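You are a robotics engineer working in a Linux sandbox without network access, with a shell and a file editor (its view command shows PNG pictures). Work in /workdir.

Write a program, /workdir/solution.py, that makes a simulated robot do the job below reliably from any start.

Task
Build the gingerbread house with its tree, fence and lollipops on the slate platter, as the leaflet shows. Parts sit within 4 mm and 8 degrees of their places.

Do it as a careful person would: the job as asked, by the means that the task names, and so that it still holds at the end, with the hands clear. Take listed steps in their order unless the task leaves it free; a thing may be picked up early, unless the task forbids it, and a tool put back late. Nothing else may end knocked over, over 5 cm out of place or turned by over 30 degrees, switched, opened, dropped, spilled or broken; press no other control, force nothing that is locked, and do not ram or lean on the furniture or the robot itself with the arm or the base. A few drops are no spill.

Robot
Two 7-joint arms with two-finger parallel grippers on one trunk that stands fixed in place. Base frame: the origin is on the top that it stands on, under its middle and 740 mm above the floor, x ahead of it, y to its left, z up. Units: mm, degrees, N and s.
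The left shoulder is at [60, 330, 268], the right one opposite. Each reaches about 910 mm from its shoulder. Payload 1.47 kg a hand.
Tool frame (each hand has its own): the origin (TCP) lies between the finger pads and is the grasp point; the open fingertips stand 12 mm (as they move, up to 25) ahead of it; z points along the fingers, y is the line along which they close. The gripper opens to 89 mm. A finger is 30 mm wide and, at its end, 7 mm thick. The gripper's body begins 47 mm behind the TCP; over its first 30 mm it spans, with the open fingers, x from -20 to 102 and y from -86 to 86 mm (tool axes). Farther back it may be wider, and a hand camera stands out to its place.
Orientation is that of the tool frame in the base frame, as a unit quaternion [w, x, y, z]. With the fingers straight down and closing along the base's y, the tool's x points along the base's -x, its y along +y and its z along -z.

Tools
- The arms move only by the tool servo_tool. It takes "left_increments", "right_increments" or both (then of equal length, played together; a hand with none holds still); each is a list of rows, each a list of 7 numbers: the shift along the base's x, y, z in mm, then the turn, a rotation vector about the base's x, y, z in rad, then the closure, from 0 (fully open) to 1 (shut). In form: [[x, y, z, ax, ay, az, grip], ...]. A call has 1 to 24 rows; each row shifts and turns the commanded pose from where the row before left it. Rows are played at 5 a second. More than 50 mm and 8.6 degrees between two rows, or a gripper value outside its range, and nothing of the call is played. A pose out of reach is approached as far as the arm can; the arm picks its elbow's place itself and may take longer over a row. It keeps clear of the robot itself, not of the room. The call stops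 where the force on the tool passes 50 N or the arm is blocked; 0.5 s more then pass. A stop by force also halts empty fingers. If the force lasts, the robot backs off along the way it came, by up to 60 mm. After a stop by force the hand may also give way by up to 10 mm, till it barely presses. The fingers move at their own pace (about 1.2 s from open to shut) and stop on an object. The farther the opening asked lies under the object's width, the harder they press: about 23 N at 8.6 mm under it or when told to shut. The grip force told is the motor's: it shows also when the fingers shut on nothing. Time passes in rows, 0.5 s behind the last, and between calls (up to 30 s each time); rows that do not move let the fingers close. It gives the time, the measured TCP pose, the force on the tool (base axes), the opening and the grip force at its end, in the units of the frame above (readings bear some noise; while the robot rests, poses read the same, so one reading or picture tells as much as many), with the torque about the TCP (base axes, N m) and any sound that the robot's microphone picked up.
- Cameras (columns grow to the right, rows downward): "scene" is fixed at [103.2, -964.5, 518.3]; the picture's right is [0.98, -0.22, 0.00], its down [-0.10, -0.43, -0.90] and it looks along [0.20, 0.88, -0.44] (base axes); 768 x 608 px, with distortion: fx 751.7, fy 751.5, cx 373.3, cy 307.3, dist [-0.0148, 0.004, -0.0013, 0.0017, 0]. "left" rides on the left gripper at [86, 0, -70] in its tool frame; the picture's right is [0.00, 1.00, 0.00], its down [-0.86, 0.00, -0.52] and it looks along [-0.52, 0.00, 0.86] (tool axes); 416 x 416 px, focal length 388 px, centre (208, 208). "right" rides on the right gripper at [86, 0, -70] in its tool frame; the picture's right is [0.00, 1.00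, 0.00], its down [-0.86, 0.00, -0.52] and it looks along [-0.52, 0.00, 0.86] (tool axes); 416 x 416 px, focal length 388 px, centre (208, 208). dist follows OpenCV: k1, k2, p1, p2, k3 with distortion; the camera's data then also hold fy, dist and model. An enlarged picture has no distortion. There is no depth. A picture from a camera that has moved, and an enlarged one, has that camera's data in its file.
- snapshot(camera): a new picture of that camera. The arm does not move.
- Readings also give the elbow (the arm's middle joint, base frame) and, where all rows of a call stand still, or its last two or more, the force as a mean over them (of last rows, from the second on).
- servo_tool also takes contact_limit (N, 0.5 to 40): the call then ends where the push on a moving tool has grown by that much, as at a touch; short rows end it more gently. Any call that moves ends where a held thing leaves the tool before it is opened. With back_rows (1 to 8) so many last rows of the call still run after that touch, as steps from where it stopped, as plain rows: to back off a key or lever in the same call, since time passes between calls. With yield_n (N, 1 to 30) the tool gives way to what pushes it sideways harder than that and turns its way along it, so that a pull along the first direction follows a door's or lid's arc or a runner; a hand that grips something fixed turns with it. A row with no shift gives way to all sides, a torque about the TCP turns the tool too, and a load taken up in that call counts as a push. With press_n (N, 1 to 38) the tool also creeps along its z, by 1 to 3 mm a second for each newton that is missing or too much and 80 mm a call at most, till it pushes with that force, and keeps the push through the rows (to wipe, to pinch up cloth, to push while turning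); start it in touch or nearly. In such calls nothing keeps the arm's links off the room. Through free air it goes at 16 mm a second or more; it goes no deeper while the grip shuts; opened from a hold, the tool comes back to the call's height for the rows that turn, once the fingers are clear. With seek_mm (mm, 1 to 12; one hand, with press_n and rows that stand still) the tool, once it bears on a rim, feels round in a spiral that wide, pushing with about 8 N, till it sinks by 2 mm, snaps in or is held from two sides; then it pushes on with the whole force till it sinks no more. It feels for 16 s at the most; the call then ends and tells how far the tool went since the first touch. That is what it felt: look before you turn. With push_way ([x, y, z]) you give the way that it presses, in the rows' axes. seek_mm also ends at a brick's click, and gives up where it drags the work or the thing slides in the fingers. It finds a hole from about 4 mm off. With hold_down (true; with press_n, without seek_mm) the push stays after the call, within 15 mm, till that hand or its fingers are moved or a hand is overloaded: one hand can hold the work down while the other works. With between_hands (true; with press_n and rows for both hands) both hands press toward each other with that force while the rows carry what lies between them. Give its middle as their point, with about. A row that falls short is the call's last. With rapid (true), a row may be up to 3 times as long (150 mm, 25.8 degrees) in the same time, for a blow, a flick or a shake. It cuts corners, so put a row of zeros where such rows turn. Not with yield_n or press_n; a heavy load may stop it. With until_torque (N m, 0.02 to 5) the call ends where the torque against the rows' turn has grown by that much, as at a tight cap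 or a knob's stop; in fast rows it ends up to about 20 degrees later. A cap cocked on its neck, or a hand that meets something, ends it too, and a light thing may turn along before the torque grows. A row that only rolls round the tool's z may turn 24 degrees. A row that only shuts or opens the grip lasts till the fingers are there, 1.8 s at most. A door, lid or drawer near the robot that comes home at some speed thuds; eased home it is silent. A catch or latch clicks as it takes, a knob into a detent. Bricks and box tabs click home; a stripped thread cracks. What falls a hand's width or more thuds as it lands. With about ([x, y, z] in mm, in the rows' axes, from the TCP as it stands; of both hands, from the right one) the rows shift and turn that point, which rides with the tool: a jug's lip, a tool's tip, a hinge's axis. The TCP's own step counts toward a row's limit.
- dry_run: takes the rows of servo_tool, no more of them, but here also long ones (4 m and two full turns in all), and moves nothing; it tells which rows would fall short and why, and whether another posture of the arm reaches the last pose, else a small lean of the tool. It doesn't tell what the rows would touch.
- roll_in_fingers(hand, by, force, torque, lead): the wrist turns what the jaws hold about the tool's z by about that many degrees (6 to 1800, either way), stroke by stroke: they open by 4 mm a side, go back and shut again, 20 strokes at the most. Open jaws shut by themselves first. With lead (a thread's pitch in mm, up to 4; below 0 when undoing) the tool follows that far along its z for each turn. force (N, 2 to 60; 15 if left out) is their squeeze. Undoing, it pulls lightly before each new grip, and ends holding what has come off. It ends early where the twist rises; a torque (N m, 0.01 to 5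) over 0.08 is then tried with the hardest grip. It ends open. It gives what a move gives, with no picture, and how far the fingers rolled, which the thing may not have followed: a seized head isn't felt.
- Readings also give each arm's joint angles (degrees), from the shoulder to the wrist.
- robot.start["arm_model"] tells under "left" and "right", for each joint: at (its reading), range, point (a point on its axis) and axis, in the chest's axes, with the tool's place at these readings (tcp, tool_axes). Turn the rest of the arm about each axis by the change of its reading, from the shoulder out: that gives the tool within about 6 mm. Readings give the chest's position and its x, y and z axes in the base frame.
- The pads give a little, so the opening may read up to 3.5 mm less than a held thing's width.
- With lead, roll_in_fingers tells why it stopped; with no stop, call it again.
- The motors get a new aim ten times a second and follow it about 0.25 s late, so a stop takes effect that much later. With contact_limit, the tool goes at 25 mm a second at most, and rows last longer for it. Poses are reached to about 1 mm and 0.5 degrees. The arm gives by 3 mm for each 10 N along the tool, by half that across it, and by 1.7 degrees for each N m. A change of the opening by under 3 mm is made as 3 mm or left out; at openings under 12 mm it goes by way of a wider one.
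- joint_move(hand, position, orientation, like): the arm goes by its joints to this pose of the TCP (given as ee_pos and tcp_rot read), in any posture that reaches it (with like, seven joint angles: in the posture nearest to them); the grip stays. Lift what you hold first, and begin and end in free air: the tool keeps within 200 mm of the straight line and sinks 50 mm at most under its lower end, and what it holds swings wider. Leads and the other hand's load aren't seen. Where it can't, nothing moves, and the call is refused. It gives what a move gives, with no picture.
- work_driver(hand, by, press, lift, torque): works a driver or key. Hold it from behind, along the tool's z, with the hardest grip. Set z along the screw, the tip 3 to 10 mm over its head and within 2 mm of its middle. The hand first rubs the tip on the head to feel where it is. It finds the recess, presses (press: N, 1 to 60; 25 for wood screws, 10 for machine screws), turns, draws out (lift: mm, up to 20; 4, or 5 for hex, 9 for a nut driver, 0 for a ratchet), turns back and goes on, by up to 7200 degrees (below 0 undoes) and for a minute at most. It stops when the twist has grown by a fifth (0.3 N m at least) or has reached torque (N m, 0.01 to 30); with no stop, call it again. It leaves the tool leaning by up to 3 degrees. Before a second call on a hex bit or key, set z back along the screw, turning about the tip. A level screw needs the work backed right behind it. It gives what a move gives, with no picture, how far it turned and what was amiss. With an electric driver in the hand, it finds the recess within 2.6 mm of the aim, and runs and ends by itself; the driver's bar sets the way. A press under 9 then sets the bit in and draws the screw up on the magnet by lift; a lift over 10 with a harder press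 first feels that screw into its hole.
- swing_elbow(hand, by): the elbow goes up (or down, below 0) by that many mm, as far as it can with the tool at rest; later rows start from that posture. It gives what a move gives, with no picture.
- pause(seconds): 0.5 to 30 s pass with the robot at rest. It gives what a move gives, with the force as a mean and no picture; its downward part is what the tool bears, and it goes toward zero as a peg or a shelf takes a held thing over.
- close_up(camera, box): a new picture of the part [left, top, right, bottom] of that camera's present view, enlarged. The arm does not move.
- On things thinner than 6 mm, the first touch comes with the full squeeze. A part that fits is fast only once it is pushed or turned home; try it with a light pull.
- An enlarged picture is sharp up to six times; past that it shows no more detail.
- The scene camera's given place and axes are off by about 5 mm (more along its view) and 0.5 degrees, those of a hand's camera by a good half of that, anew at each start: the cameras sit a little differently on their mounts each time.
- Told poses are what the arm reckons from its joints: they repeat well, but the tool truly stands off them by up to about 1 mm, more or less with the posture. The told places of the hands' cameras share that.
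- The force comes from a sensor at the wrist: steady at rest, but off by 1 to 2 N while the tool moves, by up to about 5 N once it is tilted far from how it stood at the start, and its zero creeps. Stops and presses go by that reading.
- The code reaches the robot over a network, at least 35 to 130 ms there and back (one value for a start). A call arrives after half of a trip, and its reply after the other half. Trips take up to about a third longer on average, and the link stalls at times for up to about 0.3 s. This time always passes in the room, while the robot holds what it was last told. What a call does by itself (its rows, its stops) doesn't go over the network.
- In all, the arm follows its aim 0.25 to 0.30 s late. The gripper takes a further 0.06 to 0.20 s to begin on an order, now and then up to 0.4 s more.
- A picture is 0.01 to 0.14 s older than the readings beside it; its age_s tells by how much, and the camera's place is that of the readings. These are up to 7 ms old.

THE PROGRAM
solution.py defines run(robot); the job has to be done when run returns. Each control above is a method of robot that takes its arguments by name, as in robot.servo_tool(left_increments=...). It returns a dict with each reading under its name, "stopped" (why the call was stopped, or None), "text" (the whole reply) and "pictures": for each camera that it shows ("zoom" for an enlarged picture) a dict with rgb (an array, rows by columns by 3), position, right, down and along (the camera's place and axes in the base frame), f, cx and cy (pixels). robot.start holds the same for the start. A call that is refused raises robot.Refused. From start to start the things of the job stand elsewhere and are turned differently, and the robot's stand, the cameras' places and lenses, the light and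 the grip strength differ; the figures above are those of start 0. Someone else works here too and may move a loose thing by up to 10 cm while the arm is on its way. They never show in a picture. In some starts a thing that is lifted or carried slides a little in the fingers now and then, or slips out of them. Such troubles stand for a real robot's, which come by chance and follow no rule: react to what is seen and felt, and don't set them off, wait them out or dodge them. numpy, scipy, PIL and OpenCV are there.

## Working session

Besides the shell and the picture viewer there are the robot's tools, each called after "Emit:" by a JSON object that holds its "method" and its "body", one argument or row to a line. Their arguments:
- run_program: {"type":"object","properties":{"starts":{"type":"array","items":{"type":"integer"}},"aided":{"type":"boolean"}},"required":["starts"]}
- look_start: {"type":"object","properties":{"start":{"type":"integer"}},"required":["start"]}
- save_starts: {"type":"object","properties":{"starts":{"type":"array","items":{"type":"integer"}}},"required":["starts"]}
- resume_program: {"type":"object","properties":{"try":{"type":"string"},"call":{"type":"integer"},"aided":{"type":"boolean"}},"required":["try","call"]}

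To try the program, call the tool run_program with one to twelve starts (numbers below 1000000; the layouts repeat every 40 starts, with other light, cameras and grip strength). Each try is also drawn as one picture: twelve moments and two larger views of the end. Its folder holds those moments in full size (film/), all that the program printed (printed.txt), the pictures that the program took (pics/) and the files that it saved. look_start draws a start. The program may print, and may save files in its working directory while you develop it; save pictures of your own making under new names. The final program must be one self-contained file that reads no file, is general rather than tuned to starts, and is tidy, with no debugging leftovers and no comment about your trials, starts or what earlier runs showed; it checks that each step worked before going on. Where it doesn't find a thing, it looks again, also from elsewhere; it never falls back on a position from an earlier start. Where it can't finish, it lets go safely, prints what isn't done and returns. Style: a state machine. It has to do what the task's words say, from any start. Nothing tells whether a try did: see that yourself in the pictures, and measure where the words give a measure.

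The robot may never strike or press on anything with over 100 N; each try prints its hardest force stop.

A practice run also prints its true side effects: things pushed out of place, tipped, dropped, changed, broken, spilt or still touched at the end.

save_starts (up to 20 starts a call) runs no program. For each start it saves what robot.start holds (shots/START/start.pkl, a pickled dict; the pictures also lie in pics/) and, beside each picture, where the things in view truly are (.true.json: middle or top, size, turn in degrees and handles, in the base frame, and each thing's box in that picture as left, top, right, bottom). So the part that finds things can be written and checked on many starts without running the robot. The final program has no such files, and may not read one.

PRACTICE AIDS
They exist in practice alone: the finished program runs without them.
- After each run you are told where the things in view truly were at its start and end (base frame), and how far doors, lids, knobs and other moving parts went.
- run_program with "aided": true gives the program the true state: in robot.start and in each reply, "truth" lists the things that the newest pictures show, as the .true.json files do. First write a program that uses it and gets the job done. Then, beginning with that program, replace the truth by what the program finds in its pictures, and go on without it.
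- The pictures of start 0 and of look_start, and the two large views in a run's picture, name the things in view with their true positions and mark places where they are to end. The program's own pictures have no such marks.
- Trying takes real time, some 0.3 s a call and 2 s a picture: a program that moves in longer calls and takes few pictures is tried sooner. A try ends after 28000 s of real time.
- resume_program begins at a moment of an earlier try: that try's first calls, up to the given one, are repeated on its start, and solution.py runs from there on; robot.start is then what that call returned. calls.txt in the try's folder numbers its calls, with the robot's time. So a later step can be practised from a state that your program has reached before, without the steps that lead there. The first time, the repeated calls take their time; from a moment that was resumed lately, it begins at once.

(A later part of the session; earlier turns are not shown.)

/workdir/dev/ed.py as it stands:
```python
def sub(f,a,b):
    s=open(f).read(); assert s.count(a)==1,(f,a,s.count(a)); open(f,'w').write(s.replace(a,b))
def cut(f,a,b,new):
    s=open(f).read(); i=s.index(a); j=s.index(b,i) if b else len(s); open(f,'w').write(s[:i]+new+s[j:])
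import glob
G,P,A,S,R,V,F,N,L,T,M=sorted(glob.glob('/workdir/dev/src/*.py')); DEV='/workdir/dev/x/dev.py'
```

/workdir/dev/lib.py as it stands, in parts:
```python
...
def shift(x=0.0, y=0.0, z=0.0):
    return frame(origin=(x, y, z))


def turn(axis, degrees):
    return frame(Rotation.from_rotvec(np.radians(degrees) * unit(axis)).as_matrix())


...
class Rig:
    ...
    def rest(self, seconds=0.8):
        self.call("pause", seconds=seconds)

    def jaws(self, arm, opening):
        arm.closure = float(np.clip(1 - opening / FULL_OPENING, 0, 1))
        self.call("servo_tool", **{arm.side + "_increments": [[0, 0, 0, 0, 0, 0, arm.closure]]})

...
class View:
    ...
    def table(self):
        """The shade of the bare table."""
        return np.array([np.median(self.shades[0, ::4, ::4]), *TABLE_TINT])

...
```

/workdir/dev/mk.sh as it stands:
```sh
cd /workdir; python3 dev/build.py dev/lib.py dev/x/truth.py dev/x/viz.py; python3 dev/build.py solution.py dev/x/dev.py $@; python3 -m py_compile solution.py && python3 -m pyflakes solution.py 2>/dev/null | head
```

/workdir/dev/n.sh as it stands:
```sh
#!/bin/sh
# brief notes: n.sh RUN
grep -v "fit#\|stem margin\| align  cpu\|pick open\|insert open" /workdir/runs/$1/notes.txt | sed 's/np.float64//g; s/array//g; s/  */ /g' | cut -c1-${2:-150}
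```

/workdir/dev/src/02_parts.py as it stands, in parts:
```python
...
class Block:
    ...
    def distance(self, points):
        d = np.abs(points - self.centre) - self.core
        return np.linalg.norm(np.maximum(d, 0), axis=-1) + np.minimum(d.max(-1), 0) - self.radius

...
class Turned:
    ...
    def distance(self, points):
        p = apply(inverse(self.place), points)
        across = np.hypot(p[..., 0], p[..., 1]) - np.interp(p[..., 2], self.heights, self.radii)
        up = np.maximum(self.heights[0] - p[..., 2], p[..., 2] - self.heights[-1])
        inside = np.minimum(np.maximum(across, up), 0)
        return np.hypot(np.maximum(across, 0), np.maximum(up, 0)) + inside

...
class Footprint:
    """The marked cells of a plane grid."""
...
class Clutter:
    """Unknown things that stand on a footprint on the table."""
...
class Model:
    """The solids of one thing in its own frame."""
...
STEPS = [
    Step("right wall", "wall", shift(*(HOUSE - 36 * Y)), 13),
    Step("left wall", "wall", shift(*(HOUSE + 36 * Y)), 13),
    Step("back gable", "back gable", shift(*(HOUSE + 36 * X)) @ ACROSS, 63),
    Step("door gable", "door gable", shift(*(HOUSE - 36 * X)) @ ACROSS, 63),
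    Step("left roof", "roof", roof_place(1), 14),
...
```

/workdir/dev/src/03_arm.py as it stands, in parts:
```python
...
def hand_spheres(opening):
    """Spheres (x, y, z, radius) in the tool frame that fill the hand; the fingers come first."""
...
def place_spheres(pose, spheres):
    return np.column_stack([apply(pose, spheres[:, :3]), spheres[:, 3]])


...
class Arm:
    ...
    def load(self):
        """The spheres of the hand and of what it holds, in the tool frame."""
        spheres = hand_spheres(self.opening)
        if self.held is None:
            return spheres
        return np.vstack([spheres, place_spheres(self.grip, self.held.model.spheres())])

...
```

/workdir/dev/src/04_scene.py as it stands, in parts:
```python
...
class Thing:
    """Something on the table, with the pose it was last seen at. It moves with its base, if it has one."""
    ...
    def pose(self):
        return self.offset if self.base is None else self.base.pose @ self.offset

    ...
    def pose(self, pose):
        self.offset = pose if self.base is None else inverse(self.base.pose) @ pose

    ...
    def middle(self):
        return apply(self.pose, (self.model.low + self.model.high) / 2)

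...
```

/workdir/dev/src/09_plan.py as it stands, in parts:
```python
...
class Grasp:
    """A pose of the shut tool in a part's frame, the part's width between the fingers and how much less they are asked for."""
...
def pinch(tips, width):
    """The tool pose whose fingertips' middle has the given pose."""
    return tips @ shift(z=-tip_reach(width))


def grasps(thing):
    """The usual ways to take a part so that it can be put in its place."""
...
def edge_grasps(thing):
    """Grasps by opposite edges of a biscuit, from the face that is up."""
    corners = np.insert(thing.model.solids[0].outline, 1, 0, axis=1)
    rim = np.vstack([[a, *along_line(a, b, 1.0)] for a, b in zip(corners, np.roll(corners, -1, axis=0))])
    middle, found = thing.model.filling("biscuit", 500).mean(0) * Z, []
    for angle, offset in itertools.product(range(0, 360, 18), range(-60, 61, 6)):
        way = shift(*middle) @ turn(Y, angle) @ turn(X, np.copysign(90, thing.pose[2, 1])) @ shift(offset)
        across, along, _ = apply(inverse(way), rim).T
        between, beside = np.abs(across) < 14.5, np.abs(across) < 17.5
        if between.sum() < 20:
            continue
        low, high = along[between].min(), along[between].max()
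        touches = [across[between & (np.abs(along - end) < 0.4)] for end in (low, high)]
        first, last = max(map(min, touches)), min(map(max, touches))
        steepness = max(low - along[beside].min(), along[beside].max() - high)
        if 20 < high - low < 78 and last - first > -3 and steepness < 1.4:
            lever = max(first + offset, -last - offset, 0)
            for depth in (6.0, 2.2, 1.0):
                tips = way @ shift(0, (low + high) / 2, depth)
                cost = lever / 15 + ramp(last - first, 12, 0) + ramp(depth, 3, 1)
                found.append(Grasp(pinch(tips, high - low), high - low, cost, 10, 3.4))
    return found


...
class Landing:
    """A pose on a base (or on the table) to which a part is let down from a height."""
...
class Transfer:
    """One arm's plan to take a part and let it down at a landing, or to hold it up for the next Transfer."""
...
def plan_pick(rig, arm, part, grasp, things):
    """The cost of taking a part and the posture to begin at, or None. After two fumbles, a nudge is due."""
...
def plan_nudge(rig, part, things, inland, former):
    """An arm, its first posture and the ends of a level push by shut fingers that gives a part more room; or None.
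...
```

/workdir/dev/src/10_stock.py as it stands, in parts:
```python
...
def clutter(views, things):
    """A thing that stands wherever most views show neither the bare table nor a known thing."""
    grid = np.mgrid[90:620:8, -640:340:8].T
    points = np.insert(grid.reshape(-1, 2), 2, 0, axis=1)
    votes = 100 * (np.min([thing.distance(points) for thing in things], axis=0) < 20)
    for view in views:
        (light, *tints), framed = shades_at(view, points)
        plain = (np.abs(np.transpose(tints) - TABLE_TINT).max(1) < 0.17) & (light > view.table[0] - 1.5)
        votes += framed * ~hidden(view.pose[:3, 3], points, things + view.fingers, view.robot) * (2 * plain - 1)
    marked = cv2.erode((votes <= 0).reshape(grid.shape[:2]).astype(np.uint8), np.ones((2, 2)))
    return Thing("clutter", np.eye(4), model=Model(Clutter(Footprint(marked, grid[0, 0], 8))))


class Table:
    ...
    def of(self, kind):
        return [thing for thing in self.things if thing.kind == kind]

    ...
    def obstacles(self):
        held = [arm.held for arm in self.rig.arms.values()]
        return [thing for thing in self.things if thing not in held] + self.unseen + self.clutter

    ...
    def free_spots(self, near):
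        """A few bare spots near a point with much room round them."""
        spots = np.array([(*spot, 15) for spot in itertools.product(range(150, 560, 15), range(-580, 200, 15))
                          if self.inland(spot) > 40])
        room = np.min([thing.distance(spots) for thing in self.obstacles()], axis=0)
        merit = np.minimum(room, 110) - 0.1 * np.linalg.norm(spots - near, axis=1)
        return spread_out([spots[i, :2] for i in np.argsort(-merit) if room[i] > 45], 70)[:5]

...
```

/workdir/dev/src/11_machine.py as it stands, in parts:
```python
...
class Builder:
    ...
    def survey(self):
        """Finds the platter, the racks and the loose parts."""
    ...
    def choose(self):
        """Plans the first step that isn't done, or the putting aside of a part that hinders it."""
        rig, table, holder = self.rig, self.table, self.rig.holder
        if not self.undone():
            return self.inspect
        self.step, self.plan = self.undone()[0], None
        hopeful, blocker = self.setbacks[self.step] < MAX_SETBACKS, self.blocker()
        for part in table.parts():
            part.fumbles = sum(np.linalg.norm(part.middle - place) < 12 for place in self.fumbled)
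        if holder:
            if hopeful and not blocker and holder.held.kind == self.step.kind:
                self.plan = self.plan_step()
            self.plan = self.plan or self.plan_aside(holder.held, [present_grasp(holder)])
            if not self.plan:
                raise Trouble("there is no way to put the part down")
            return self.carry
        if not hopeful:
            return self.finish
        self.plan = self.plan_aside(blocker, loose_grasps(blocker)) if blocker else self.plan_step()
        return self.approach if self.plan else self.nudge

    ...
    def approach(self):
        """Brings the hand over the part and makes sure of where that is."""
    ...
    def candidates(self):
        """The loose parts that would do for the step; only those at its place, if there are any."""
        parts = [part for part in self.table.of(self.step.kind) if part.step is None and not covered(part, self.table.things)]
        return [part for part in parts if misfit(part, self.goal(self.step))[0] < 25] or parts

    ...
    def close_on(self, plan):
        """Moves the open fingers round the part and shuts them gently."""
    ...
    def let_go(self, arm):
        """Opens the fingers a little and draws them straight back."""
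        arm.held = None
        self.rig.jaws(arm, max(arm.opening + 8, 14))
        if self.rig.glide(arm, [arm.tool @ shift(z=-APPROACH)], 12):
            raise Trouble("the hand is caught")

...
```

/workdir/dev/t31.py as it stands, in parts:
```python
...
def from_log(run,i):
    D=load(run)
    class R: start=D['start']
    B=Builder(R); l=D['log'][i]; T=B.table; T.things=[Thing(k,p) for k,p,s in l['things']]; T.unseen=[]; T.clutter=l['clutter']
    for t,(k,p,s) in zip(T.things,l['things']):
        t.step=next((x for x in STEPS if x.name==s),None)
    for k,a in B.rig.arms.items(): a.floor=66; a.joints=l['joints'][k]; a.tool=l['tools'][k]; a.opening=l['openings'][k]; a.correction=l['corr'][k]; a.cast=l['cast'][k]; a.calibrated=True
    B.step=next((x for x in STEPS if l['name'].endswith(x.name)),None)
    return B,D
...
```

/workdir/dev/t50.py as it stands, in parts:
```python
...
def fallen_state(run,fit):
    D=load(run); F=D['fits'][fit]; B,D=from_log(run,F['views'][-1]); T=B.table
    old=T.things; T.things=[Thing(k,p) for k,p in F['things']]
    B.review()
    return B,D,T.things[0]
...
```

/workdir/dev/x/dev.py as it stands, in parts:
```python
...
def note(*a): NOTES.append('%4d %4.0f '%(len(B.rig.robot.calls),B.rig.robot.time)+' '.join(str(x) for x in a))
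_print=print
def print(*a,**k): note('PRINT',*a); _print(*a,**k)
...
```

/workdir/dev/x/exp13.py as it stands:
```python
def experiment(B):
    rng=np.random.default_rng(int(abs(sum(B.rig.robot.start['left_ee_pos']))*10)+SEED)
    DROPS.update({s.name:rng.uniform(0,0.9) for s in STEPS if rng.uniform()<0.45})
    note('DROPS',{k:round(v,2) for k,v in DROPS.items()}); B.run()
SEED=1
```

```bash
cd /workdir/dev; cat >> x/viz.py <<'E'
def clutter_from(pts):
    if pts is None: return []
    m=np.zeros((123,67),np.uint8); c=np.round((pts[:,:2]-(90,-640))/8).astype(int); m[c[:,1],c[:,0]]=1
    return [Thing('clutter',np.eye(4),model=Model(Clutter(Footprint(m,np.array([90,-640]),8))))]
E
sed -i "s/T.clutter=l\['clutter'\]/T.clutter=clutter_from(l['clutter'])/" t31.py; sh mk.sh; cat > t55.py <<'E'
from t50 import *
import sys
def describe(B):
    t0=time.process_time(); st=B.choose(); p=B.plan; dt=time.process_time()-t0
    if not p:
        out=st.__name__
        for part in B.candidates():
            n=plan_nudge(B.rig,part,B.table.obstacles(),B.table.inland,B.fumbled)
            out+=' '+(str((n[0].side,(n[3]-n[2])[:3,3].round())) if n else 'none')
        return out+' cpu %.0f'%dt
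    return '%s cost %.1f w %.0f %s to %s cpu %.0f'%(p.arm.side,p.cost,p.grasp.width,'HANDOVER' if p.then else 'direct' if p.landing.ghost.base else 'RELAY',p.landing.ghost.middle.round(),dt)
if __name__=='__main__':
  for a in sys.argv[1:]:
    run,fit,*n=a.split(':'); B,D,part=fallen_state(run,int(fit))
    B.fumbled=[part.middle]*int(n[0] if n else 0)
    print(a,part.kind,part.middle.round(),'->',describe(B))
    if B.plan: print('     tool z',(part.pose@B.plan.grasp.tool)[:3,2],'y',(part.pose@B.plan.grasp.tool)[:3,1])
E
(python3 t55.py 044_start21:105 044_start21:114 044_start21:149 044_start21:30 044_start14:16 044_start14:21 044_start13:84 > o1.txt &  python3 t55.py 044_start17:99 044_start17:99:1 044_start17:99:2 044_start17:99:3 044_start11:27 044_start11:68 044_start11:86 > o2.txt; wait); cat o1.txt o2.txt
```

```text
044_start21:105 pointed tree [ 419. -485.   13.] -> right cost 1.6 w 43 RELAY to [147.  80.   6.] cpu 7
     tool z [-0.04 -0.24 -0.97] y [-0.99  0.14  0.  ]
044_start21:114 pointed tree [ 330. -476.    3.] -> right cost 2.4 w 43 RELAY to [147.  80.   3.] cpu 7
     tool z [ 0. -0. -1.] y [1.   0.08 0.  ]
044_start21:149 pointed tree [ 317. -484.    3.] -> right cost 2.3 w 74 RELAY to [156.  80.   4.] cpu 9
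     tool z [ 0. -0. -1.] y [ 1. -0.  0.]
044_start21:30 wall [247.  -8.   3.] -> left cost 2.8 w 56 HANDOVER to [267. -68.  63.] cpu 16
     tool z [ 0.  0. -1.] y [-0.13 -0.99 -0.  ]
044_start14:16 wall [247. -25.   3.] -> left cost 2.8 w 56 HANDOVER to [201.   5.  98.] cpu 15
     tool z [ 0.  0. -1.] y [ 0.15 -0.99 -0.  ]
044_start14:21 wall [252.  19.   3.] -> right cost 2.8 w 56 HANDOVER to [267. -12.  63.] cpu 15
     tool z [ 0. -0. -1.] y [ 0.07  1.   -0.  ]
044_start13:84 pointed tree [ 350. -260.    7.] -> right cost 1.4 w 74 RELAY to [216. 125.   4.] cpu 5
     tool z [ 0.02 -0.17 -0.98] y [-0.98  0.17 -0.05]
044_start17:99 lollipop [ 274. -191.    7.] -> left cost 4.6 w 19 RELAY to [203. 109.   7.] cpu 24
     tool z [-0.22 -0.13 -0.97] y [-0.5   0.87  0.  ]
044_start17:99:1 lollipop [ 274. -191.    7.] -> left cost 5.8 w 19 RELAY to [202. 184.   7.] cpu 29
     tool z [-0.05  0.2  -0.98] y [ 0.25 -0.94 -0.21]
044_start17:99:2 lollipop [ 274. -191.    7.] -> nudge ('left', array([ -6., -55.,   0.])) cpu 22
044_start17:99:3 lollipop [ 274. -191.    7.] -> right cost 6.7 w 19 RELAY to [ 134. -190.    7.] cpu 33
     tool z [-0.24  0.36 -0.9 ] y [-0.09 -0.93 -0.35]
044_start11:27 back gable [480.  80.  38.] -> left cost 9.9 w 71 HANDOVER to [ 403. -146.   97.] cpu 3
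     tool z [ 0.84 -0.04 -0.53] y [-0.35 -0.79 -0.5 ]
044_start11:68 back gable [461.  32.  24.] -> nudge ('right', array([-4., 55.,  0.])) cpu 1
044_start11:86 back gable [453. 110.  13.] -> right cost 3.7 w 75 HANDOVER to [ 335. -167.   62.] cpu 3
     tool z [ 0.2   0.05 -0.98] y [-0.83 -0.52 -0.2 ]
```

```bash
cd /workdir/dev; cat > t56.py <<'E'
from t55 import *
for a in ['044_start21:105','044_start21:149','044_start13:84']:
    run,fit=a.split(':'); B,D,part=fallen_state(run,int(fit)); print(a,B.table.free_spots(MIDWAY)); print(describe(B)); part.pose=B.plan.landing.ghost.pose; B.plan=None; print('   then',describe(B))
E
cat > t57.py <<'E'
from t55 import *
import re
for run in sys.argv[1:]:
    D=load(run); old=[l.split() for l in open('/workdir/runs/%s/notes.txt'%run) if ' == ' in l]
    for o in old:
        call=int(o[0]); i=min(i for i,l in enumerate(D['log']) if l['call']>call)
        B,_=from_log(run,i)
        if not D['log'][i]['name'].startswith('approach'): continue
        new=describe(B); k=o.index('cost')
        if new.split()[0]!=o[k-1] or abs(float(new.split()[2])-float(o[k+1]))>0.45: print(run,' '.join(o),'|',new)
E
(python3 t56.py > o1.txt;  python3 t57.py 043_start5 043_start7 >> o1.txt) & python3 t57.py 043_start19 043_start12 043_start18 043_start9 > o2.txt; wait; cat o1.txt o2.txt | cut -c1-220
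```

```text
044_start21:105 [array([240, -55]), array([180, -10]), array([ 195, -115]), array([150,  80]), array([ 285, -115])]
right cost 1.6 w 43 RELAY to [147.  80.   6.] cpu 7
   then left cost 5.3 w 56 HANDOVER to [192.  -3.  74.] cpu 13
044_start21:149 [array([240, -55]), array([180, -10]), array([ 195, -115]), array([150,  80]), array([ 285, -115])]
right cost 2.3 w 74 RELAY to [156.  80.   4.] cpu 8
   then left cost 5.2 w 54 HANDOVER to [182.   3.  72.] cpu 13
044_start13:84 [array([180,  50]), array([180, -25]), array([210, 125]), array([150, 185]), array([ 225, -340])]
right cost 1.4 w 74 RELAY to [216. 125.   4.] cpu 4
   then right cost 3.9 w 57 HANDOVER to [204.  79.  70.] cpu 14
043_start5 460 772 == left lollipop right cost 1.5 width 19 | right cost 3.0 w 19 direct to [316. -26.  39.] cpu 1
043_start5 499 828 == right lollipop right cost 2.3 width 19 | right cost 3.3 w 19 direct to [ 308. -106.   38.] cpu 1
043_start7 177 338 == door gable right cost 0.3 width 6 | left cost 0.3 w 6 direct to [379. -65.  55.] cpu 0
```

```bash
cd /workdir/dev; cat > t58.py <<'E'
from t55 import *
run='043_start5'; D=load(run)
for call in (460,499):
    i=min(i for i,l in enumerate(D['log']) if l['call']>call)
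    for cl in (1,0):
        B,_=from_log(run,i)
        if not cl: B.table.clutter=[]
        d=describe(B); p=B.plan; tool=p.part.pose@p.grasp.tool; hand=place_spheres(tool,hand_spheres(p.grasp.opening))
        print(call,cl,d,p.part.middle.round(),tool[:3,2],sorted((round((t.distance(hand[:,:3])-hand[:,3]).min(),1),t.kind) for t in B.table.obstacles() if t is not p.part)[:2])
E
python3 t58.py
```

```text
460 1 right cost 3.0 w 19 direct to [316. -26.  39.] cpu 1 [ 221. -391.    8.] [-0.29  0.3  -0.91] [(np.float64(-3.4), 'clutter'), (np.float64(48.0), 'lollipop')]
460 0 right cost 1.5 w 19 direct to [316. -26.  39.] cpu 1 [ 221. -391.    8.] [-0.38  0.38 -0.84] [(np.float64(40.6), 'lollipop'), (np.float64(57.3), 'garden rack')]
499 1 right cost 3.3 w 19 direct to [ 308. -106.   38.] cpu 1 [ 308. -436.    8.] [-0.63 -0.17 -0.76] [(np.float64(-2.5), 'clutter'), (np.float64(11.6), 'garden rack')]
499 0 right cost 2.3 w 19 direct to [ 308. -106.   38.] cpu 1 [ 308. -436.    8.] [-0.4  -0.11 -0.91] [(np.float64(11.9), 'garden rack'), (np.float64(96.6), 'leaflet')]
```

```bash
cd /workdir/dev; cat > e3.py <<'E'
from ed import *
sub(T,'''    """A thing that stands wherever most views show neither the bare table nor a known thing."""''','''    """A thing that stands wherever most views show neither the bare table, nor a known thing, nor the wide floor."""''')
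sub(T,'''    return Thing("clutter", np.eye(4)''','''    _, patches = cv2.connectedComponents(marked)
    marked[np.bincount(patches.ravel())[patches] > 500] = 0
    return Thing("clutter", np.eye(4)''')
for f in (DEV,'/workdir/dev/x/viz.py'):
    sub(f,"m[c[:,1],c[:,0]]=1\n","m[c[:,1],c[:,0]]=1\n    _,pa=cv2.connectedComponents(m); m[np.bincount(pa.ravel())[pa]>500]=0\n")
E
python3 e3.py; cat > x/exp16.py <<'E'
def experiment(B):
    B.state='survey'; B.survey(); rig,T=B.rig,B.table; B.step=STEPS[4]
    roofs=T.of('roof')
    for part,opts in ((roofs[0],[g for g in edge_grasps(roofs[0]) if g.width<65]),(roofs[1],grasps(roofs[1]))):
        things=T.obstacles()
        c=[(g.cost+p[0],g,a,p[1]) for g in opts for a in rig.arms.values() for p in [plan_pick(rig,a,part,g,things)] if p]
        cost,g,arm,post=min(c,key=lambda x:x[0]); B.plan=Transfer(cost,arm,part,g,Landing('roof',part.pose,0),post,None); B.approach(); B.close_on(B.plan)
        note('first',g.width,arm.opening,arm.squeeze); _print('first',g.width,arm.opening,arm.squeeze)
        for bite in (g.bite+3,g.bite+6,g.bite+9):
            rig.jaws(arm,g.width-bite); rig.rest(1); _print(bite,arm.opening,arm.squeeze,[l for l in rig.robot.last['text'].split('\n') if 'sound' in l.lower()])
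        rig.jaws(arm,g.width+8); B.let_go(arm)
    part=T.of('fence')[0]
    opts=[Grasp(pinch(shift(z=35)@turn(Y,180)@turn(Z,a)@shift(z=18),70),70,0,10,3.4) for a in (90,-90)]
    c=[(g.cost+p[0],g,a,p[1]) for g in opts for a in rig.arms.values() for p in [plan_pick(rig,a,part,g,T.obstacles())] if p]
    cost,g,arm,post=min(c,key=lambda x:x[0]); B.plan=Transfer(cost,arm,part,g,Landing('roof',part.pose,0),post,None); B.approach(); B.close_on(B.plan)
    _print('fence',g.width,arm.opening,arm.squeeze)
    for bite in (g.bite+3,g.bite+6,g.bite+9):
        rig.jaws(arm,g.width-bite); rig.rest(1); _print(bite,arm.opening,arm.squeeze,[l for l in rig.robot.last['text'].split('\n') if 'sound' in l.lower()])
    rig.jaws(arm,g.width+8); B.let_go(arm)
E
sh mk.sh dev/x/exp16.py
```

```text
(no output)
```

Emit:
{"method": "run_program", "body": {
  "starts": [14],
  "aided": true
}}

```text
start 14: the program ran to its end; ended at 212 s after 102 calls; force stops 0; side effects: none; picture: runs/045_start14/film.png
truly, at the start (base frame, mm): slate platter middle [402.0, -317.0, 12.0], turned -88.0 degrees; gingerbread side wall middle [344.0, -64.0, 36.0], turned -86.0 degrees; gingerbread side wall middle [382.0, -61.0, 36.0], turned -86.0 degrees; gingerbread door gable middle [419.0, -59.0, 52.0], turned -86.0 degrees; gingerbread back gable middle [457.0, -56.0, 52.0], turned -86.0 degrees; gingerbread roof panel middle [150.0, -96.0, 11.0], turned 127.0 degrees; gingerbread roof panel middle [170.0, -488.0, 11.0], turned 103.0 degrees; striped candy stick middle [210.0, -271.0, 12.0], turned 10.0 degrees; forked tree biscuit middle [424.0, -567.0, 37.0], turned -94.0 degrees; pointed tree biscuit middle [462.0, -570.0, 45.0], turned -94.0 degrees; fence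 biscuit middle [387.0, -565.0, 26.0], turned -94.0 degrees; orange lollipop middle [195.0, -402.0, 6.0], turned 117.0 degrees; orange lollipop middle [164.0, -589.0, 6.0], turned -125.0 degrees; wall biscuit holder middle [400.0, -60.0, 9.0], turned -86.0 degrees; gingerbread leaflet middle [620.0, -278.0, 133.0], turned -87.0 degrees; orange biscuit cutter middle [295.0, 70.0, 16.0], turned -21.0 degrees
truly, at the end (base frame, mm): slate platter middle [402.0, -317.0, 12.0], turned -88.0 degrees; gingerbread side wall middle [344.0, -64.0, 36.0], turned -86.0 degrees; gingerbread side wall middle [382.0, -61.0, 36.0], turned -86.0 degrees; gingerbread door gable middle [419.0, -59.0, 52.0], turned -86.0 degrees; gingerbread back gable middle [457.0, -56.0, 52.0], turned -86.0 degrees; gingerbread roof panel middle [151.0, -97.0, 11.0], turned 128.0 degrees; gingerbread roof panel middle [169.0, -488.0, 11.0], turned 103.0 degrees; striped candy stick middle [210.0, -271.0, 12.0], turned 10.0 degrees; forked tree biscuit middle [424.0, -567.0, 37.0], turned -94.0 degrees; pointed tree biscuit middle [462.0, -570.0, 45.0], turned -94.0 degrees; fence biscuit middle [387.0, -564.0, 26.0], turned -94.0 degrees; orange lollipop middle [195.0, -402.0, 6.0], turned 117.0 degrees; orange lollipop middle [164.0, -589.0, 6.0], turned -125.0 degrees; garden biscuit holder middle [406.0, -566.0, 12.0], turned -94.0 degrees; stick rest middle [210.0, -271.0, 6.0], turned -80.0 degrees; gingerbread leaflet middle [620.0, -278.0, 133.0], turned -87.0 degrees
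first 59.0 57.6 4.6
6.4 56.9 9.8 []
9.4 55.9 12.9 []
12.4 55.6 19.5 []
first 16 16.1 3.2
4.9 15.6 10.9 []
7.9 15.1 12.8 []
10.9 15.1 20.3 []
fence 70 69.1 5.3
6.4 68.8 11.5 []
9.4 68.4 19.3 []
12.4 68.4 19.7 []
```

```bash
cd /workdir/dev; sed -i 's/high - low, cost, 10, 3.4))/high - low, cost, 10, 4.5))/' src/09_plan.py; sh mk.sh dev/x/exp13.py; tail -3 ../solution.py
```

```text
    DROPS.update({s.name:rng.uniform(0,0.9) for s in STEPS if rng.uniform()<0.45})
    note('DROPS',{k:round(v,2) for k,v in DROPS.items()}); B.run()
SEED=1
```

Emit:
{"method": "run_program", "body": {
  "starts": [11,14,21,23,24,25],
  "aided": true
}}

```text
start 11: the program ran to its end; ended at 1770 s after 945 calls; force stops 0; side effects: none; picture: runs/046_start11/film.png
truly, at the start (base frame, mm): slate platter middle [329.0, -47.0, 12.0], turned -91.0 degrees; gingerbread side wall middle [271.0, 178.0, 36.0], turned -89.0 degrees; gingerbread side wall middle [309.0, 179.0, 36.0], turned -89.0 degrees; gingerbread door gable middle [347.0, 180.0, 52.0], turned -89.0 degrees; gingerbread back gable middle [385.0, 181.0, 52.0], turned -89.0 degrees; gingerbread roof panel middle [112.0, 88.0, 11.0], turned 99.0 degrees; gingerbread roof panel middle [223.0, -321.0, 11.0], turned 65.0 degrees; striped candy stick middle [193.0, -42.0, 12.0], turned 4.0 degrees; forked tree biscuit middle [455.0, -299.0, 37.0], turned -94.0 degrees; pointed tree biscuit middle [493.0, -301.0, 45.0], turned -94.0 degrees; fence biscuit middle [417.0, -296.0, 26.0], turned -94.0 degrees; orange lollipop middle [159.0, -152.0, 6.0], turned -147.0 degrees; orange lollipop middle [112.0, -214.0, 6.0], turned 138.0 degrees; gingerbread leaflet middle [560.0, 17.0, 133.0], turned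 -94.0 degrees; wall biscuit holder middle [328.0, 180.0, 9.0], turned -89.0 degrees; garden biscuit holder middle [436.0, -297.0, 12.0], turned -94.0 degrees
truly, at the end (base frame, mm): slate platter middle [329.0, -47.0, 12.0], turned -91.0 degrees; gingerbread side wall middle [347.0, -39.0, 40.0], turned -1.0 degrees; gingerbread side wall middle [349.0, 33.0, 40.0], turned -1.0 degrees; gingerbread door gable middle [312.0, -2.0, 56.0], turned -92.0 degrees; gingerbread back gable middle [383.0, -4.0, 56.0], turned 88.0 degrees; gingerbread roof panel middle [349.0, 29.0, 90.0], turned 88.0 degrees; gingerbread roof panel middle [348.0, -35.0, 90.0], turned 88.0 degrees; striped candy stick middle [349.0, -3.0, 107.0], turned -92.0 degrees; forked tree biscuit middle [362.0, -125.0, 41.0], turned -92.0 degrees; pointed tree biscuit middle [362.0, -126.0, 49.0], turned -2.0 degrees; fence biscuit middle [275.0, -120.0, 30.0], turned -91.0 degrees; orange lollipop middle [266.0, 38.0, 38.0], turned 59.0 degrees; orange lollipop middle [265.0, -42.0, 38.0], turned -42.0 degrees; orange biscuit cutter middle [245.0, 320.0, 16.0], turned -21.0 degrees; wall biscuit holder middle [317.0, 196.0, 9.0], turned -83.0 degrees
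right wall: the part has left the fingers
left wall: the part has left the fingers
back gable: the part has left the fingers
back gable: the part is not where it was
back gable: the fingers did not get to the part
back gable: the part had to be nudged
back gable: the part had to be nudged
door gable: the part has left the fingers
candy stick: the part has left the fingers
pointed tree: the part has left the fingers
fence: the part did not go home
left lollipop: the part has left the fingers
right lollipop: the part has left the fingers
right lollipop: the left arm fell short: None
The house is built.

start 14: the program ran to its end; ended at 1484 s after 777 calls; force stops 0; side effects: none; picture: runs/046_start14/film.png
truly, at the start (base frame, mm): slate platter middle [402.0, -317.0, 12.0], turned -88.0 degrees; gingerbread side wall middle [344.0, -64.0, 36.0], turned -86.0 degrees; gingerbread side wall middle [382.0, -61.0, 36.0], turned -86.0 degrees; gingerbread door gable middle [419.0, -59.0, 52.0], turned -86.0 degrees; gingerbread back gable middle [457.0, -56.0, 52.0], turned -86.0 degrees; gingerbread roof panel middle [150.0, -96.0, 11.0], turned 127.0 degrees; gingerbread roof panel middle [170.0, -488.0, 11.0], turned 103.0 degrees; striped candy stick middle [210.0, -271.0, 12.0], turned 10.0 degrees; forked tree biscuit middle [424.0, -567.0, 37.0], turned -94.0 degrees; pointed tree biscuit middle [462.0, -570.0, 45.0], turned -94.0 degrees; fence biscuit middle [387.0, -565.0, 26.0], turned -94.0 degrees; orange lollipop middle [195.0, -402.0, 6.0], turned 117.0 degrees; orange lollipop middle [164.0, -589.0, 6.0], turned -125.0 degrees; wall biscuit holder middle [400.0, -60.0, 9.0], turned -86.0 degrees; gingerbread leaflet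 middle [620.0, -278.0, 133.0], turned -87.0 degrees; orange biscuit cutter middle [295.0, 70.0, 16.0], turned -21.0 degrees
truly, at the end (base frame, mm): slate platter middle [402.0, -317.0, 12.0], turned -88.0 degrees; gingerbread side wall middle [418.0, -235.0, 40.0], turned -179.0 degrees; gingerbread side wall middle [420.0, -307.0, 40.0], turned 1.0 degrees; gingerbread door gable middle [383.0, -272.0, 56.0], turned -89.0 degrees; gingerbread back gable middle [456.0, -271.0, 56.0], turned 91.0 degrees; gingerbread roof panel middle [417.0, -240.0, 90.0], turned 91.0 degrees; gingerbread roof panel middle [420.0, -303.0, 90.0], turned -89.0 degrees; striped candy stick middle [419.0, -271.0, 107.0], turned -89.0 degrees; forked tree biscuit middle [439.0, -393.0, 41.0], turned -88.0 degrees; pointed tree biscuit middle [439.0, -393.0, 49.0], turned 1.0 degrees; fence biscuit middle [353.0, -393.0, 30.0], turned -88.0 degrees; orange lollipop middle [337.0, -233.0, 38.0], turned 38.0 degrees; orange lollipop middle [337.0, -313.0, 38.0], turned 142.0 degrees; teal biscuit cutter middle [390.0, 400.0, 16.0], turned 48.0 degrees; pink biscuit cutter middle [260.0, 375.0, 16.0], turned -67.0 degrees; yellow biscuit cutter middle [295.0, 460.0, 16.0], turned 2.0 degrees
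right wall: the part has left the fingers
left wall: the part has left the fingers
back gable: the part has left the fingers
right roof: the part has left the fingers
right roof: the part had to be nudged
pointed tree: the part has left the fingers
pointed tree: the part has left the fingers
fence: the part has left the fingers
The house is built.

start 21: the program ran to its end; ended at 1734 s after 891 calls; force stops 1, the hardest at 50 N; side effects: none; picture: runs/046_start21/film.png
truly, at the start (base frame, mm): slate platter middle [393.0, -308.0, 12.0], turned -85.0 degrees; gingerbread side wall middle [395.0, -51.0, 36.0], turned -102.0 degrees; gingerbread side wall middle [432.0, -60.0, 36.0], turned -102.0 degrees; gingerbread door gable middle [469.0, -68.0, 52.0], turned -102.0 degrees; gingerbread back gable middle [506.0, -76.0, 52.0], turned -102.0 degrees; gingerbread roof panel middle [179.0, -119.0, 11.0], turned -169.0 degrees; gingerbread roof panel middle [138.0, -533.0, 11.0], turned -31.0 degrees; striped candy stick middle [225.0, -270.0, 12.0], turned 16.0 degrees; forked tree biscuit middle [447.0, -572.0, 37.0], turned -92.0 degrees; pointed tree biscuit middle [485.0, -573.0, 45.0], turned -92.0 degrees; fence biscuit middle [409.0, -570.0, 26.0], turned -92.0 degrees; orange lollipop middle [153.0, -438.0, 6.0], turned -103.0 degrees; orange lollipop middle [270.0, -395.0, 6.0], turned -75.0 degrees; wall biscuit holder middle [450.0, -64.0, 9.0], turned -102.0 degrees; green biscuit cutter middle [380.0, 130.0, 16.0], turned 25.0 degrees; orange biscuit cutter middle [295.0, 70.0, 16.0], turned -21.0 degrees
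truly, at the end (base frame, mm): slate platter middle [393.0, -308.0, 12.0], turned -85.0 degrees; gingerbread side wall middle [404.0, -226.0, 40.0], turned 5.0 degrees; gingerbread side wall middle [410.0, -298.0, 40.0], turned 4.0 degrees; gingerbread door gable middle [371.0, -265.0, 56.0], turned -85.0 degrees; gingerbread back gable middle [443.0, -259.0, 56.0], turned -85.0 degrees; gingerbread roof panel middle [405.0, -230.0, 90.0], turned -85.0 degrees; gingerbread roof panel middle [409.0, -294.0, 90.0], turned 95.0 degrees; striped candy stick middle [408.0, -262.0, 107.0], turned -85.0 degrees; forked tree biscuit middle [435.0, -383.0, 41.0], turned 95.0 degrees; pointed tree biscuit middle [434.0, -383.0, 49.0], turned 6.0 degrees; fence biscuit middle [348.0, -388.0, 30.0], turned -85.0 degrees; orange lollipop middle [328.0, -308.0, 38.0], turned -71.0 degrees; orange lollipop middle [324.0, -228.0, 38.0], turned 23.0 degrees; teal biscuit cutter middle [390.0, 400.0, 16.0], turned 48.0 degrees; pink biscuit cutter middle [260.0, 375.0, 16.0], turned -67.0 degrees; yellow biscuit cutter middle [295.0, 460.0, 16.0], turned 2.0 degrees
right wall: the part has left the fingers
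left wall: the part has left the fingers
left roof: the part has left the fingers
right roof: the part has left the fingers
candy stick: the part has left the fingers
forked tree: the part has left the fingers
pointed tree: the part has left the fingers
fence: the part has left the fingers
fence: the part had to be nudged
fence: the part had to be nudged
left lollipop: the part has left the fingers
right lollipop: the part has left the fingers
The house is built.

start 23: the program ran to its end; ended at 1809 s after 995 calls; force stops 0; side effects: none; picture: runs/046_start23/film.png
truly, at the start (base frame, mm): slate platter middle [377.0, -299.0, 12.0], turned -88.0 degrees; gingerbread side wall middle [351.0, -92.0, 36.0], turned -70.0 degrees; gingerbread side wall middle [386.0, -79.0, 36.0], turned -70.0 degrees; gingerbread door gable middle [422.0, -67.0, 52.0], turned -70.0 degrees; gingerbread back gable middle [458.0, -54.0, 52.0], turned -70.0 degrees; gingerbread roof panel middle [190.0, -163.0, 11.0], turned -166.0 degrees; gingerbread roof panel middle [162.0, -582.0, 11.0], turned -87.0 degrees; striped candy stick middle [227.0, -355.0, 12.0], turned 24.0 degrees; forked tree biscuit middle [408.0, -537.0, 37.0], turned -92.0 degrees; pointed tree biscuit middle [446.0, -538.0, 45.0], turned -92.0 degrees; fence biscuit middle [370.0, -536.0, 26.0], turned -92.0 degrees; orange lollipop middle [337.0, -537.0, 14.0], turned 34.0 degrees; orange lollipop middle [225.0, -445.0, 6.0], turned -19.0 degrees; wall biscuit holder middle [404.0, -73.0, 9.0], turned -70.0 degrees; green biscuit cutter middle [380.0, 130.0, 16.0], turned 25.0 degrees; orange biscuit cutter middle [295.0, 70.0, 16.0], turned -21.0 degrees
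truly, at the end (base frame, mm): slate platter middle [377.0, -299.0, 12.0], turned -88.0 degrees; gingerbread side wall middle [394.0, -289.0, 40.0], turned 2.0 degrees; gingerbread side wall middle [392.0, -218.0, 40.0], turned -178.0 degrees; gingerbread door gable middle [357.0, -254.0, 56.0], turned -88.0 degrees; gingerbread back gable middle [429.0, -252.0, 56.0], turned -88.0 degrees; gingerbread roof panel middle [394.0, -285.0, 90.0], turned -88.0 degrees; gingerbread roof panel middle [392.0, -222.0, 90.0], turned -88.0 degrees; striped candy stick middle [394.0, -253.0, 107.0], turned 92.0 degrees; forked tree biscuit middle [415.0, -375.0, 41.0], turned 92.0 degrees; pointed tree biscuit middle [415.0, -375.0, 49.0], turned 3.0 degrees; fence biscuit middle [328.0, -376.0, 30.0], turned 91.0 degrees; orange lollipop middle [309.0, -218.0, 38.0], turned 58.0 degrees; orange lollipop middle [311.0, -295.0, 38.0], turned -17.0 degrees; teal biscuit cutter middle [390.0, 400.0, 16.0], turned 48.0 degrees; yellow biscuit cutter middle [295.0, 460.0, 16.0], turned 2.0 degrees; stoneware crock middle [360.0, 265.0, 22.0], turned -90.0 degrees
right wall: the part has left the fingers
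candy stick: the part has left the fingers
forked tree: the part has left the fingers
fence: the part has left the fingers
fence: the part did not go home
fence: no free way for the right arm
fence: no free way for the left arm
fence: the part or the platter is not seen as expected
fence: the part has turned in the fingers
fence: the part did not go home
fence: the part has turned in the fingers
left lollipop: the part has left the fingers
left lollipop: the fingers did not get to the part
The house is built.

start 24: the program ran to its end; ended at 972 s after 603 calls; force stops 0; side effects: none; picture: runs/046_start24/film.png
truly, at the start (base frame, mm): slate platter middle [398.0, -47.0, 12.0], turned -88.0 degrees; gingerbread side wall middle [332.0, 196.0, 36.0], turned -93.0 degrees; gingerbread side wall middle [370.0, 194.0, 36.0], turned -93.0 degrees; gingerbread door gable middle [408.0, 191.0, 52.0], turned -93.0 degrees; gingerbread back gable middle [446.0, 189.0, 52.0], turned -93.0 degrees; gingerbread roof panel middle [185.0, 101.0, 11.0], turned -133.0 degrees; gingerbread roof panel middle [153.0, -180.0, 11.0], turned -168.0 degrees; striped candy stick middle [265.0, -98.0, 12.0], turned 21.0 degrees; forked tree biscuit middle [411.0, -275.0, 37.0], turned -96.0 degrees; pointed tree biscuit middle [449.0, -279.0, 45.0], turned -96.0 degrees; fence biscuit middle [373.0, -271.0, 26.0], turned -96.0 degrees; orange lollipop middle [520.0, -385.0, 6.0], turned 162.0 degrees; orange lollipop middle [269.0, -190.0, 6.0], turned -87.0 degrees; wall biscuit holder middle [389.0, 193.0, 9.0], turned -93.0 degrees; garden biscuit holder middle [392.0, -273.0, 12.0], turned -96.0 degrees; gingerbread leaflet middle [601.0, -30.0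, 133.0], turned -90.0 degrees
truly, at the end (base frame, mm): slate platter middle [398.0, -47.0, 12.0], turned -88.0 degrees; gingerbread side wall middle [370.0, -51.0, 24.0], turned 2.0 degrees; gingerbread side wall middle [151.0, -28.0, 28.0], turned -61.0 degrees; gingerbread door gable middle [408.0, 192.0, 52.0], turned -94.0 degrees; gingerbread back gable middle [446.0, 189.0, 52.0], turned -94.0 degrees; gingerbread roof panel middle [185.0, 101.0, 11.0], turned -133.0 degrees; gingerbread roof panel middle [153.0, -180.0, 11.0], turned -168.0 degrees; striped candy stick middle [265.0, -98.0, 12.0], turned 21.0 degrees; forked tree biscuit middle [411.0, -275.0, 37.0], turned -96.0 degrees; pointed tree biscuit middle [449.0, -279.0, 45.0], turned -96.0 degrees; fence biscuit middle [373.0, -271.0, 26.0], turned -96.0 degrees; orange lollipop middle [520.0, -385.0, 6.0], turned 162.0 degrees; orange lollipop middle [269.0, -190.0, 6.0], turned -87.0 degrees; green biscuit cutter middle [380.0, 380.0, 16.0], turned 25.0 degrees; orange biscuit cutter middle [295.0, 320.0, 16.0], turned -21.0 degrees; purple biscuit cutter middle [260.0, 400.0, 16.0], turned -90.0 degrees
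right wall: the part has left the fingers
right wall: the part has left the fingers
right wall: the part does not line up with its place
right wall: the part does not line up with its place
right wall: the part does not line up with its place
right wall: the part does not line up with its place
right wall: the part does not line up with its place
right wall: the part does not line up with its place
right wall: the part does not line up with its place
right wall: the part does not line up with its place
right wall: the part does not line up with its place
right wall: the part does not line up with its place
right wall: the part does not line up with its place
right wall: the part does not line up with its place
Not done: right wall, left wall, back gable, door gable, left roof, right roof, candy stick, forked tree, pointed tree, fence, left lollipop, right lollipop.

start 25: the program ran to its end; ended at 3466 s after 1808 calls; force stops 0; side effects: none; picture: runs/046_start25/film.png
truly, at the start (base frame, mm): slate platter middle [310.0, -41.0, 12.0], turned -90.0 degrees; gingerbread side wall middle [279.0, 189.0, 36.0], turned -83.0 degrees; gingerbread side wall middle [317.0, 193.0, 36.0], turned -83.0 degrees; gingerbread door gable middle [355.0, 198.0, 52.0], turned -83.0 degrees; gingerbread back gable middle [392.0, 202.0, 52.0], turned -83.0 degrees; gingerbread roof panel middle [105.0, 163.0, 11.0], turned 37.0 degrees; gingerbread roof panel middle [193.0, -253.0, 11.0], turned 89.0 degrees; striped candy stick middle [162.0, 21.0, 12.0], turned -1.0 degrees; forked tree biscuit middle [403.0, -306.0, 37.0], turned -89.0 degrees; pointed tree biscuit middle [441.0, -305.0, 45.0], turned -89.0 degrees; fence biscuit middle [365.0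, -307.0, 26.0], turned -89.0 degrees; orange lollipop middle [406.0, -366.0, 16.0], turned 31.0 degrees; orange lollipop middle [143.0, -123.0, 6.0], turned 173.0 degrees; gingerbread leaflet middle [555.0, -6.0, 133.0], turned -89.0 degrees; wall biscuit holder middle [336.0, 195.0, 9.0], turned -83.0 degrees; garden biscuit holder middle [384.0, -307.0, 12.0], turned -89.0 degrees
truly, at the end (base frame, mm): slate platter middle [310.0, -41.0, 12.0], turned -90.0 degrees; gingerbread side wall middle [327.0, 40.0, 40.0], turned 0.0 degrees; gingerbread side wall middle [327.0, -32.0, 40.0], turned 180.0 degrees; gingerbread door gable middle [292.0, 4.0, 56.0], turned 90.0 degrees; gingerbread back gable middle [364.0, 4.0, 56.0], turned -90.0 degrees; gingerbread roof panel middle [325.0, 36.0, 90.0], turned 90.0 degrees; gingerbread roof panel middle [327.0, -28.0, 90.0], turned -90.0 degrees; striped candy stick middle [328.0, 4.0, 107.0], turned -90.0 degrees; forked tree biscuit middle [345.0, -119.0, 41.0], turned -90.0 degrees; pointed tree biscuit middle [346.0, -119.0, 49.0], turned 0.0 degrees; fence biscuit middle [258.0, -116.0, 30.0], turned -90.0 degrees; orange lollipop middle [274.0, 13.0, 34.0], turned -178.0 degrees; orange lollipop middle [187.0, 133.0, 6.0], turned -117.0 degrees; green biscuit cutter middle [330.0, 380.0, 16.0], turned 25.0 degrees; wooden lid middle [445.0, 440.0, 18.0], turned -90.0 degrees; orange biscuit cutter middle [245.0, 320.0, 16.0], turned -21.0 degrees
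right wall: the part has left the fingers
left wall: the part had to be nudged
left wall: the part has left the fingers
left roof: the part has left the fingers
right roof: the part has left the fingers
candy stick: the fingers did not get to the part
candy stick: the part has left the fingers
forked tree: the part has left the fingers
pointed tree: the part has left the fingers
fence: the part has left the fingers
left lollipop: the part has left the fingers
left lollipop: the part or the platter is not seen as expected
left lollipop: the part or the platter is not seen as expected
left lollipop: the part or the platter is not seen as expected
left lollipop: the part or the platter is not seen as expected
left lollipop: the part or the platter is not seen as expected
fence: the part has left the fingers
right lollipop: the part has left the fingers
right lollipop: the part has left the fingers
pointed tree: no part is in sight and in reach
pointed tree: no part is in sight and in reach
right lollipop: the part or the platter is not seen as expected
right lollipop: the part or the platter is not seen as expected
left lollipop: the part has left the fingers
left lollipop: the part has left the fingers
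left lollipop: the part or the platter is not seen as expected
left lollipop: the part or the platter is not seen as expected
left lollipop: the part or the platter is not seen as expected
fence: the part has left the fingers
left lollipop: the part or the platter is not seen as expected
fence: the part has turned in the fingers
left lollipop: the part is not where it was
Not done: left lollipop, right lollipop.
```

```bash
cd /workdir/dev; sh n.sh 046_start21 200 | grep -B7 -A5 "STOPPED" | grep -v "left the tool" | head -40; echo; awk '$1<=190' ../runs/046_start24/notes.txt | sed 's/array//g; s/  */ /g' | cut -c1-170 | tail -42
```

```text
 666 1250 == fence right cost 3.5 width 70 HANDOVER
 679 1289 low carry n 28 fall mean 45 max 61 astray 14
 691 1306 hand_over open 5.9 squeeze 5.5 cpu 0
 695 1318 low carry n 24 fall mean 30 max 46 astray 45
 716 1341 check misfit 0.4 0.5 cpu 0
 716 1341 choose cpu 49
 716 1341 == left lollipop right cost 2.6 width 19 RELAY
 729 1396 INJECTED DROP at [173.8 15.6 36. ] fall 28
 730 1397 PRINT left lollipop: the part has left the fingers
 747 1436 fallen#113 lollipop (([156.9, 21.7, 6.6]), ([0.4, 0.9, 0. ]), ([ 0.9, -0.4, 0.2])) cpu 4
 747 1436 TRUTH off 125 orange lollipop [270.0, -395.0, 6.0] tilt 80
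 747 1436 search cpu 12

 36 75 fit#0 [6, 7, 8, 9] P m0.97/5121 [ 2.2 -1.4] 
 48 111 survey cpu 39
 48 111 == right wall left cost 0.4 width 6 
 52 138 fit#1 [14] wall m0.84/167 [-0.1 -0.1 0. ] [ 0.1 0.7 -0. ] 
 55 144 pick open 5.9 squeeze 4.0 cpu 0
 56 145 PRINT right wall: the part has left the fingers
 73 175 fit#2 [15, 16, 17, 18] P m0.89/972 [ 0.2 -0.4] 
 73 175 fit#3 [15, 16, 17, 18] wall ra m0.90/549 [ 0.3 -0.4 -0. ] [ 0. -0. 0.1] 
 73 175 fit#4 [15, 16, 17, 18] garden m0.92/34 [-0. -0.2 0. ] [ 0. -0. -0.] 
 73 175 fallen#5 wall (([328.6, 196.7, 35.9]), ([ 1. , -0.1, 0.1]), ([-0.1, 0. , 1. ])) cpu 3
 73 175 == right wall right cost 0.3 width 6 
 79 190 fit#6 [19] wall m0.78/270 [ 0.4 -0.5 0. ] [-0. -0.2 -0.1] 
 82 196 pick open 5.9 squeeze 4.7 cpu 0
 85 202 INJECTED DROP at [379.5 -26.1 70.4] fall 42
 86 204 PRINT right wall: the part has left the fingers
 103 234 fit#7 [20, 21, 22, 23] P m0.80/2656 [ 0.4 -0.3] 
 103 234 fit#8 [20, 21, 22, 23] wall ra m0.93/328 [ 0.2 -0.3 -0. ] [ 0. -0. -0.] 
 103 234 fit#9 [20, 21, 22, 23] garden m0.92/341 [ 0. -1.2 0. ] [ 0. -0. -0.1] 
 103 234 fallen#10 wall (([371.3, -50.9, 25.2]), ([ 0.1, -0.2, 1. ]), ([ 0. , -1. , -0.2])) cpu 2
 103 234 TRUTH off 41 gingerbread side wall [329.0, 196.0, 36.0] tilt 7
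 103 234 == right wall right cost 1.9 width 6 
 107 246 fit#11 [24] wall m0.64/171 [-0.6 -1. -0. ] [ 0. 0.2 -0. ] 
 110 252 pick open 5.9 squeeze 4.6 cpu 0
 115 270 low carry n 35 fall mean 45 max 61 astray 11
 120 277 fit#12 [25, 26] P m0.93/598 [-1. 0.6] | wall m0.93/171 [-0.1 -0. -0.4] [-0.8 -0.3 0.1] 
 125 282 fit#13 [27, 28] P m0.87/585 [-0.2 -0. ] | wall m0.91/208 [ 0.4 -0.4 0.1] [0.2 2.6 0.3] 
 130 286 fit#14 [29, 30] P m0.88/574 [ 0.1 -0. ] | wall m0.92/205 [ 0.5 -0.2 -0.2] [ 0.6 3.5 -0.1] 
 135 291 fit#15 [31, 32] P m0.88/569 [-0.1 0.1] | wall m0.95/203 [ 0.9 0.2 -0.5] [-0.8 3.2 0. ] 
 140 295 fit#16 [33, 34] P m0.86/560 [0. 0.] | wall m0.91/216 [ 0.7 -0.1 -0.7] [ 0.8 3.7 -0. ] 
 141 296 PRINT right wall: the part does not line up with its place
 151 313 fit#17 [35, 36] P m0.96/1127 [0.4 0. ] 
 151 313 fit#18 [35, 36] wall ra m0.95/93 [-0.6 0.6 -0. ] [ 0. -0. 0.1] 
 151 313 fit#19 [35, 36] garden m0.90/136 [ 0.4 -0.3 -0. ] [ 0. -0. -0.] 
 151 313 TRUTH off 29 gingerbread side wall [414.0, -37.0, 53.0] tilt 3
 151 313 TRUTH off 29 gingerbread side wall [415.0, -38.0, 53.0] tilt 3
 155 328 low carry n 20 fall mean 42 max 55 astray 4
 160 334 fit#20 [37, 38] P m0.89/686 [ 0.4 -0.2] | wall m0.86/197 [0.4 0.2 0.1] [-0.6 3.4 0. ] 
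 165 339 fit#21 [39, 40] P m0.87/643 [ 0.2 -0. ] | wall m0.90/240 [-0.3 0.3 -0.5] [-0.4 -2.2 -0.5] 
 170 344 fit#22 [41, 42] P m0.85/666 [-0.1 -0.1] | wall m0.86/257 [-0.7 -0. -0.1] [ 0.2 -3.4 0.4] 
 175 348 fit#23 [43, 44] P m0.86/726 [ 0. -0.] | wall m0.89/252 [-0.6 -0.2 -0.4] [ 0.2 -3.5 -0. ] 
 180 352 fit#24 [45, 46] P m0.87/723 [ 0. -0.1] | wall m0.86/261 [-0.8 -0.2 0.1] [ 0.4 -3.4 0.1] 
 181 354 PRINT right wall: the part does not line up with its place
```

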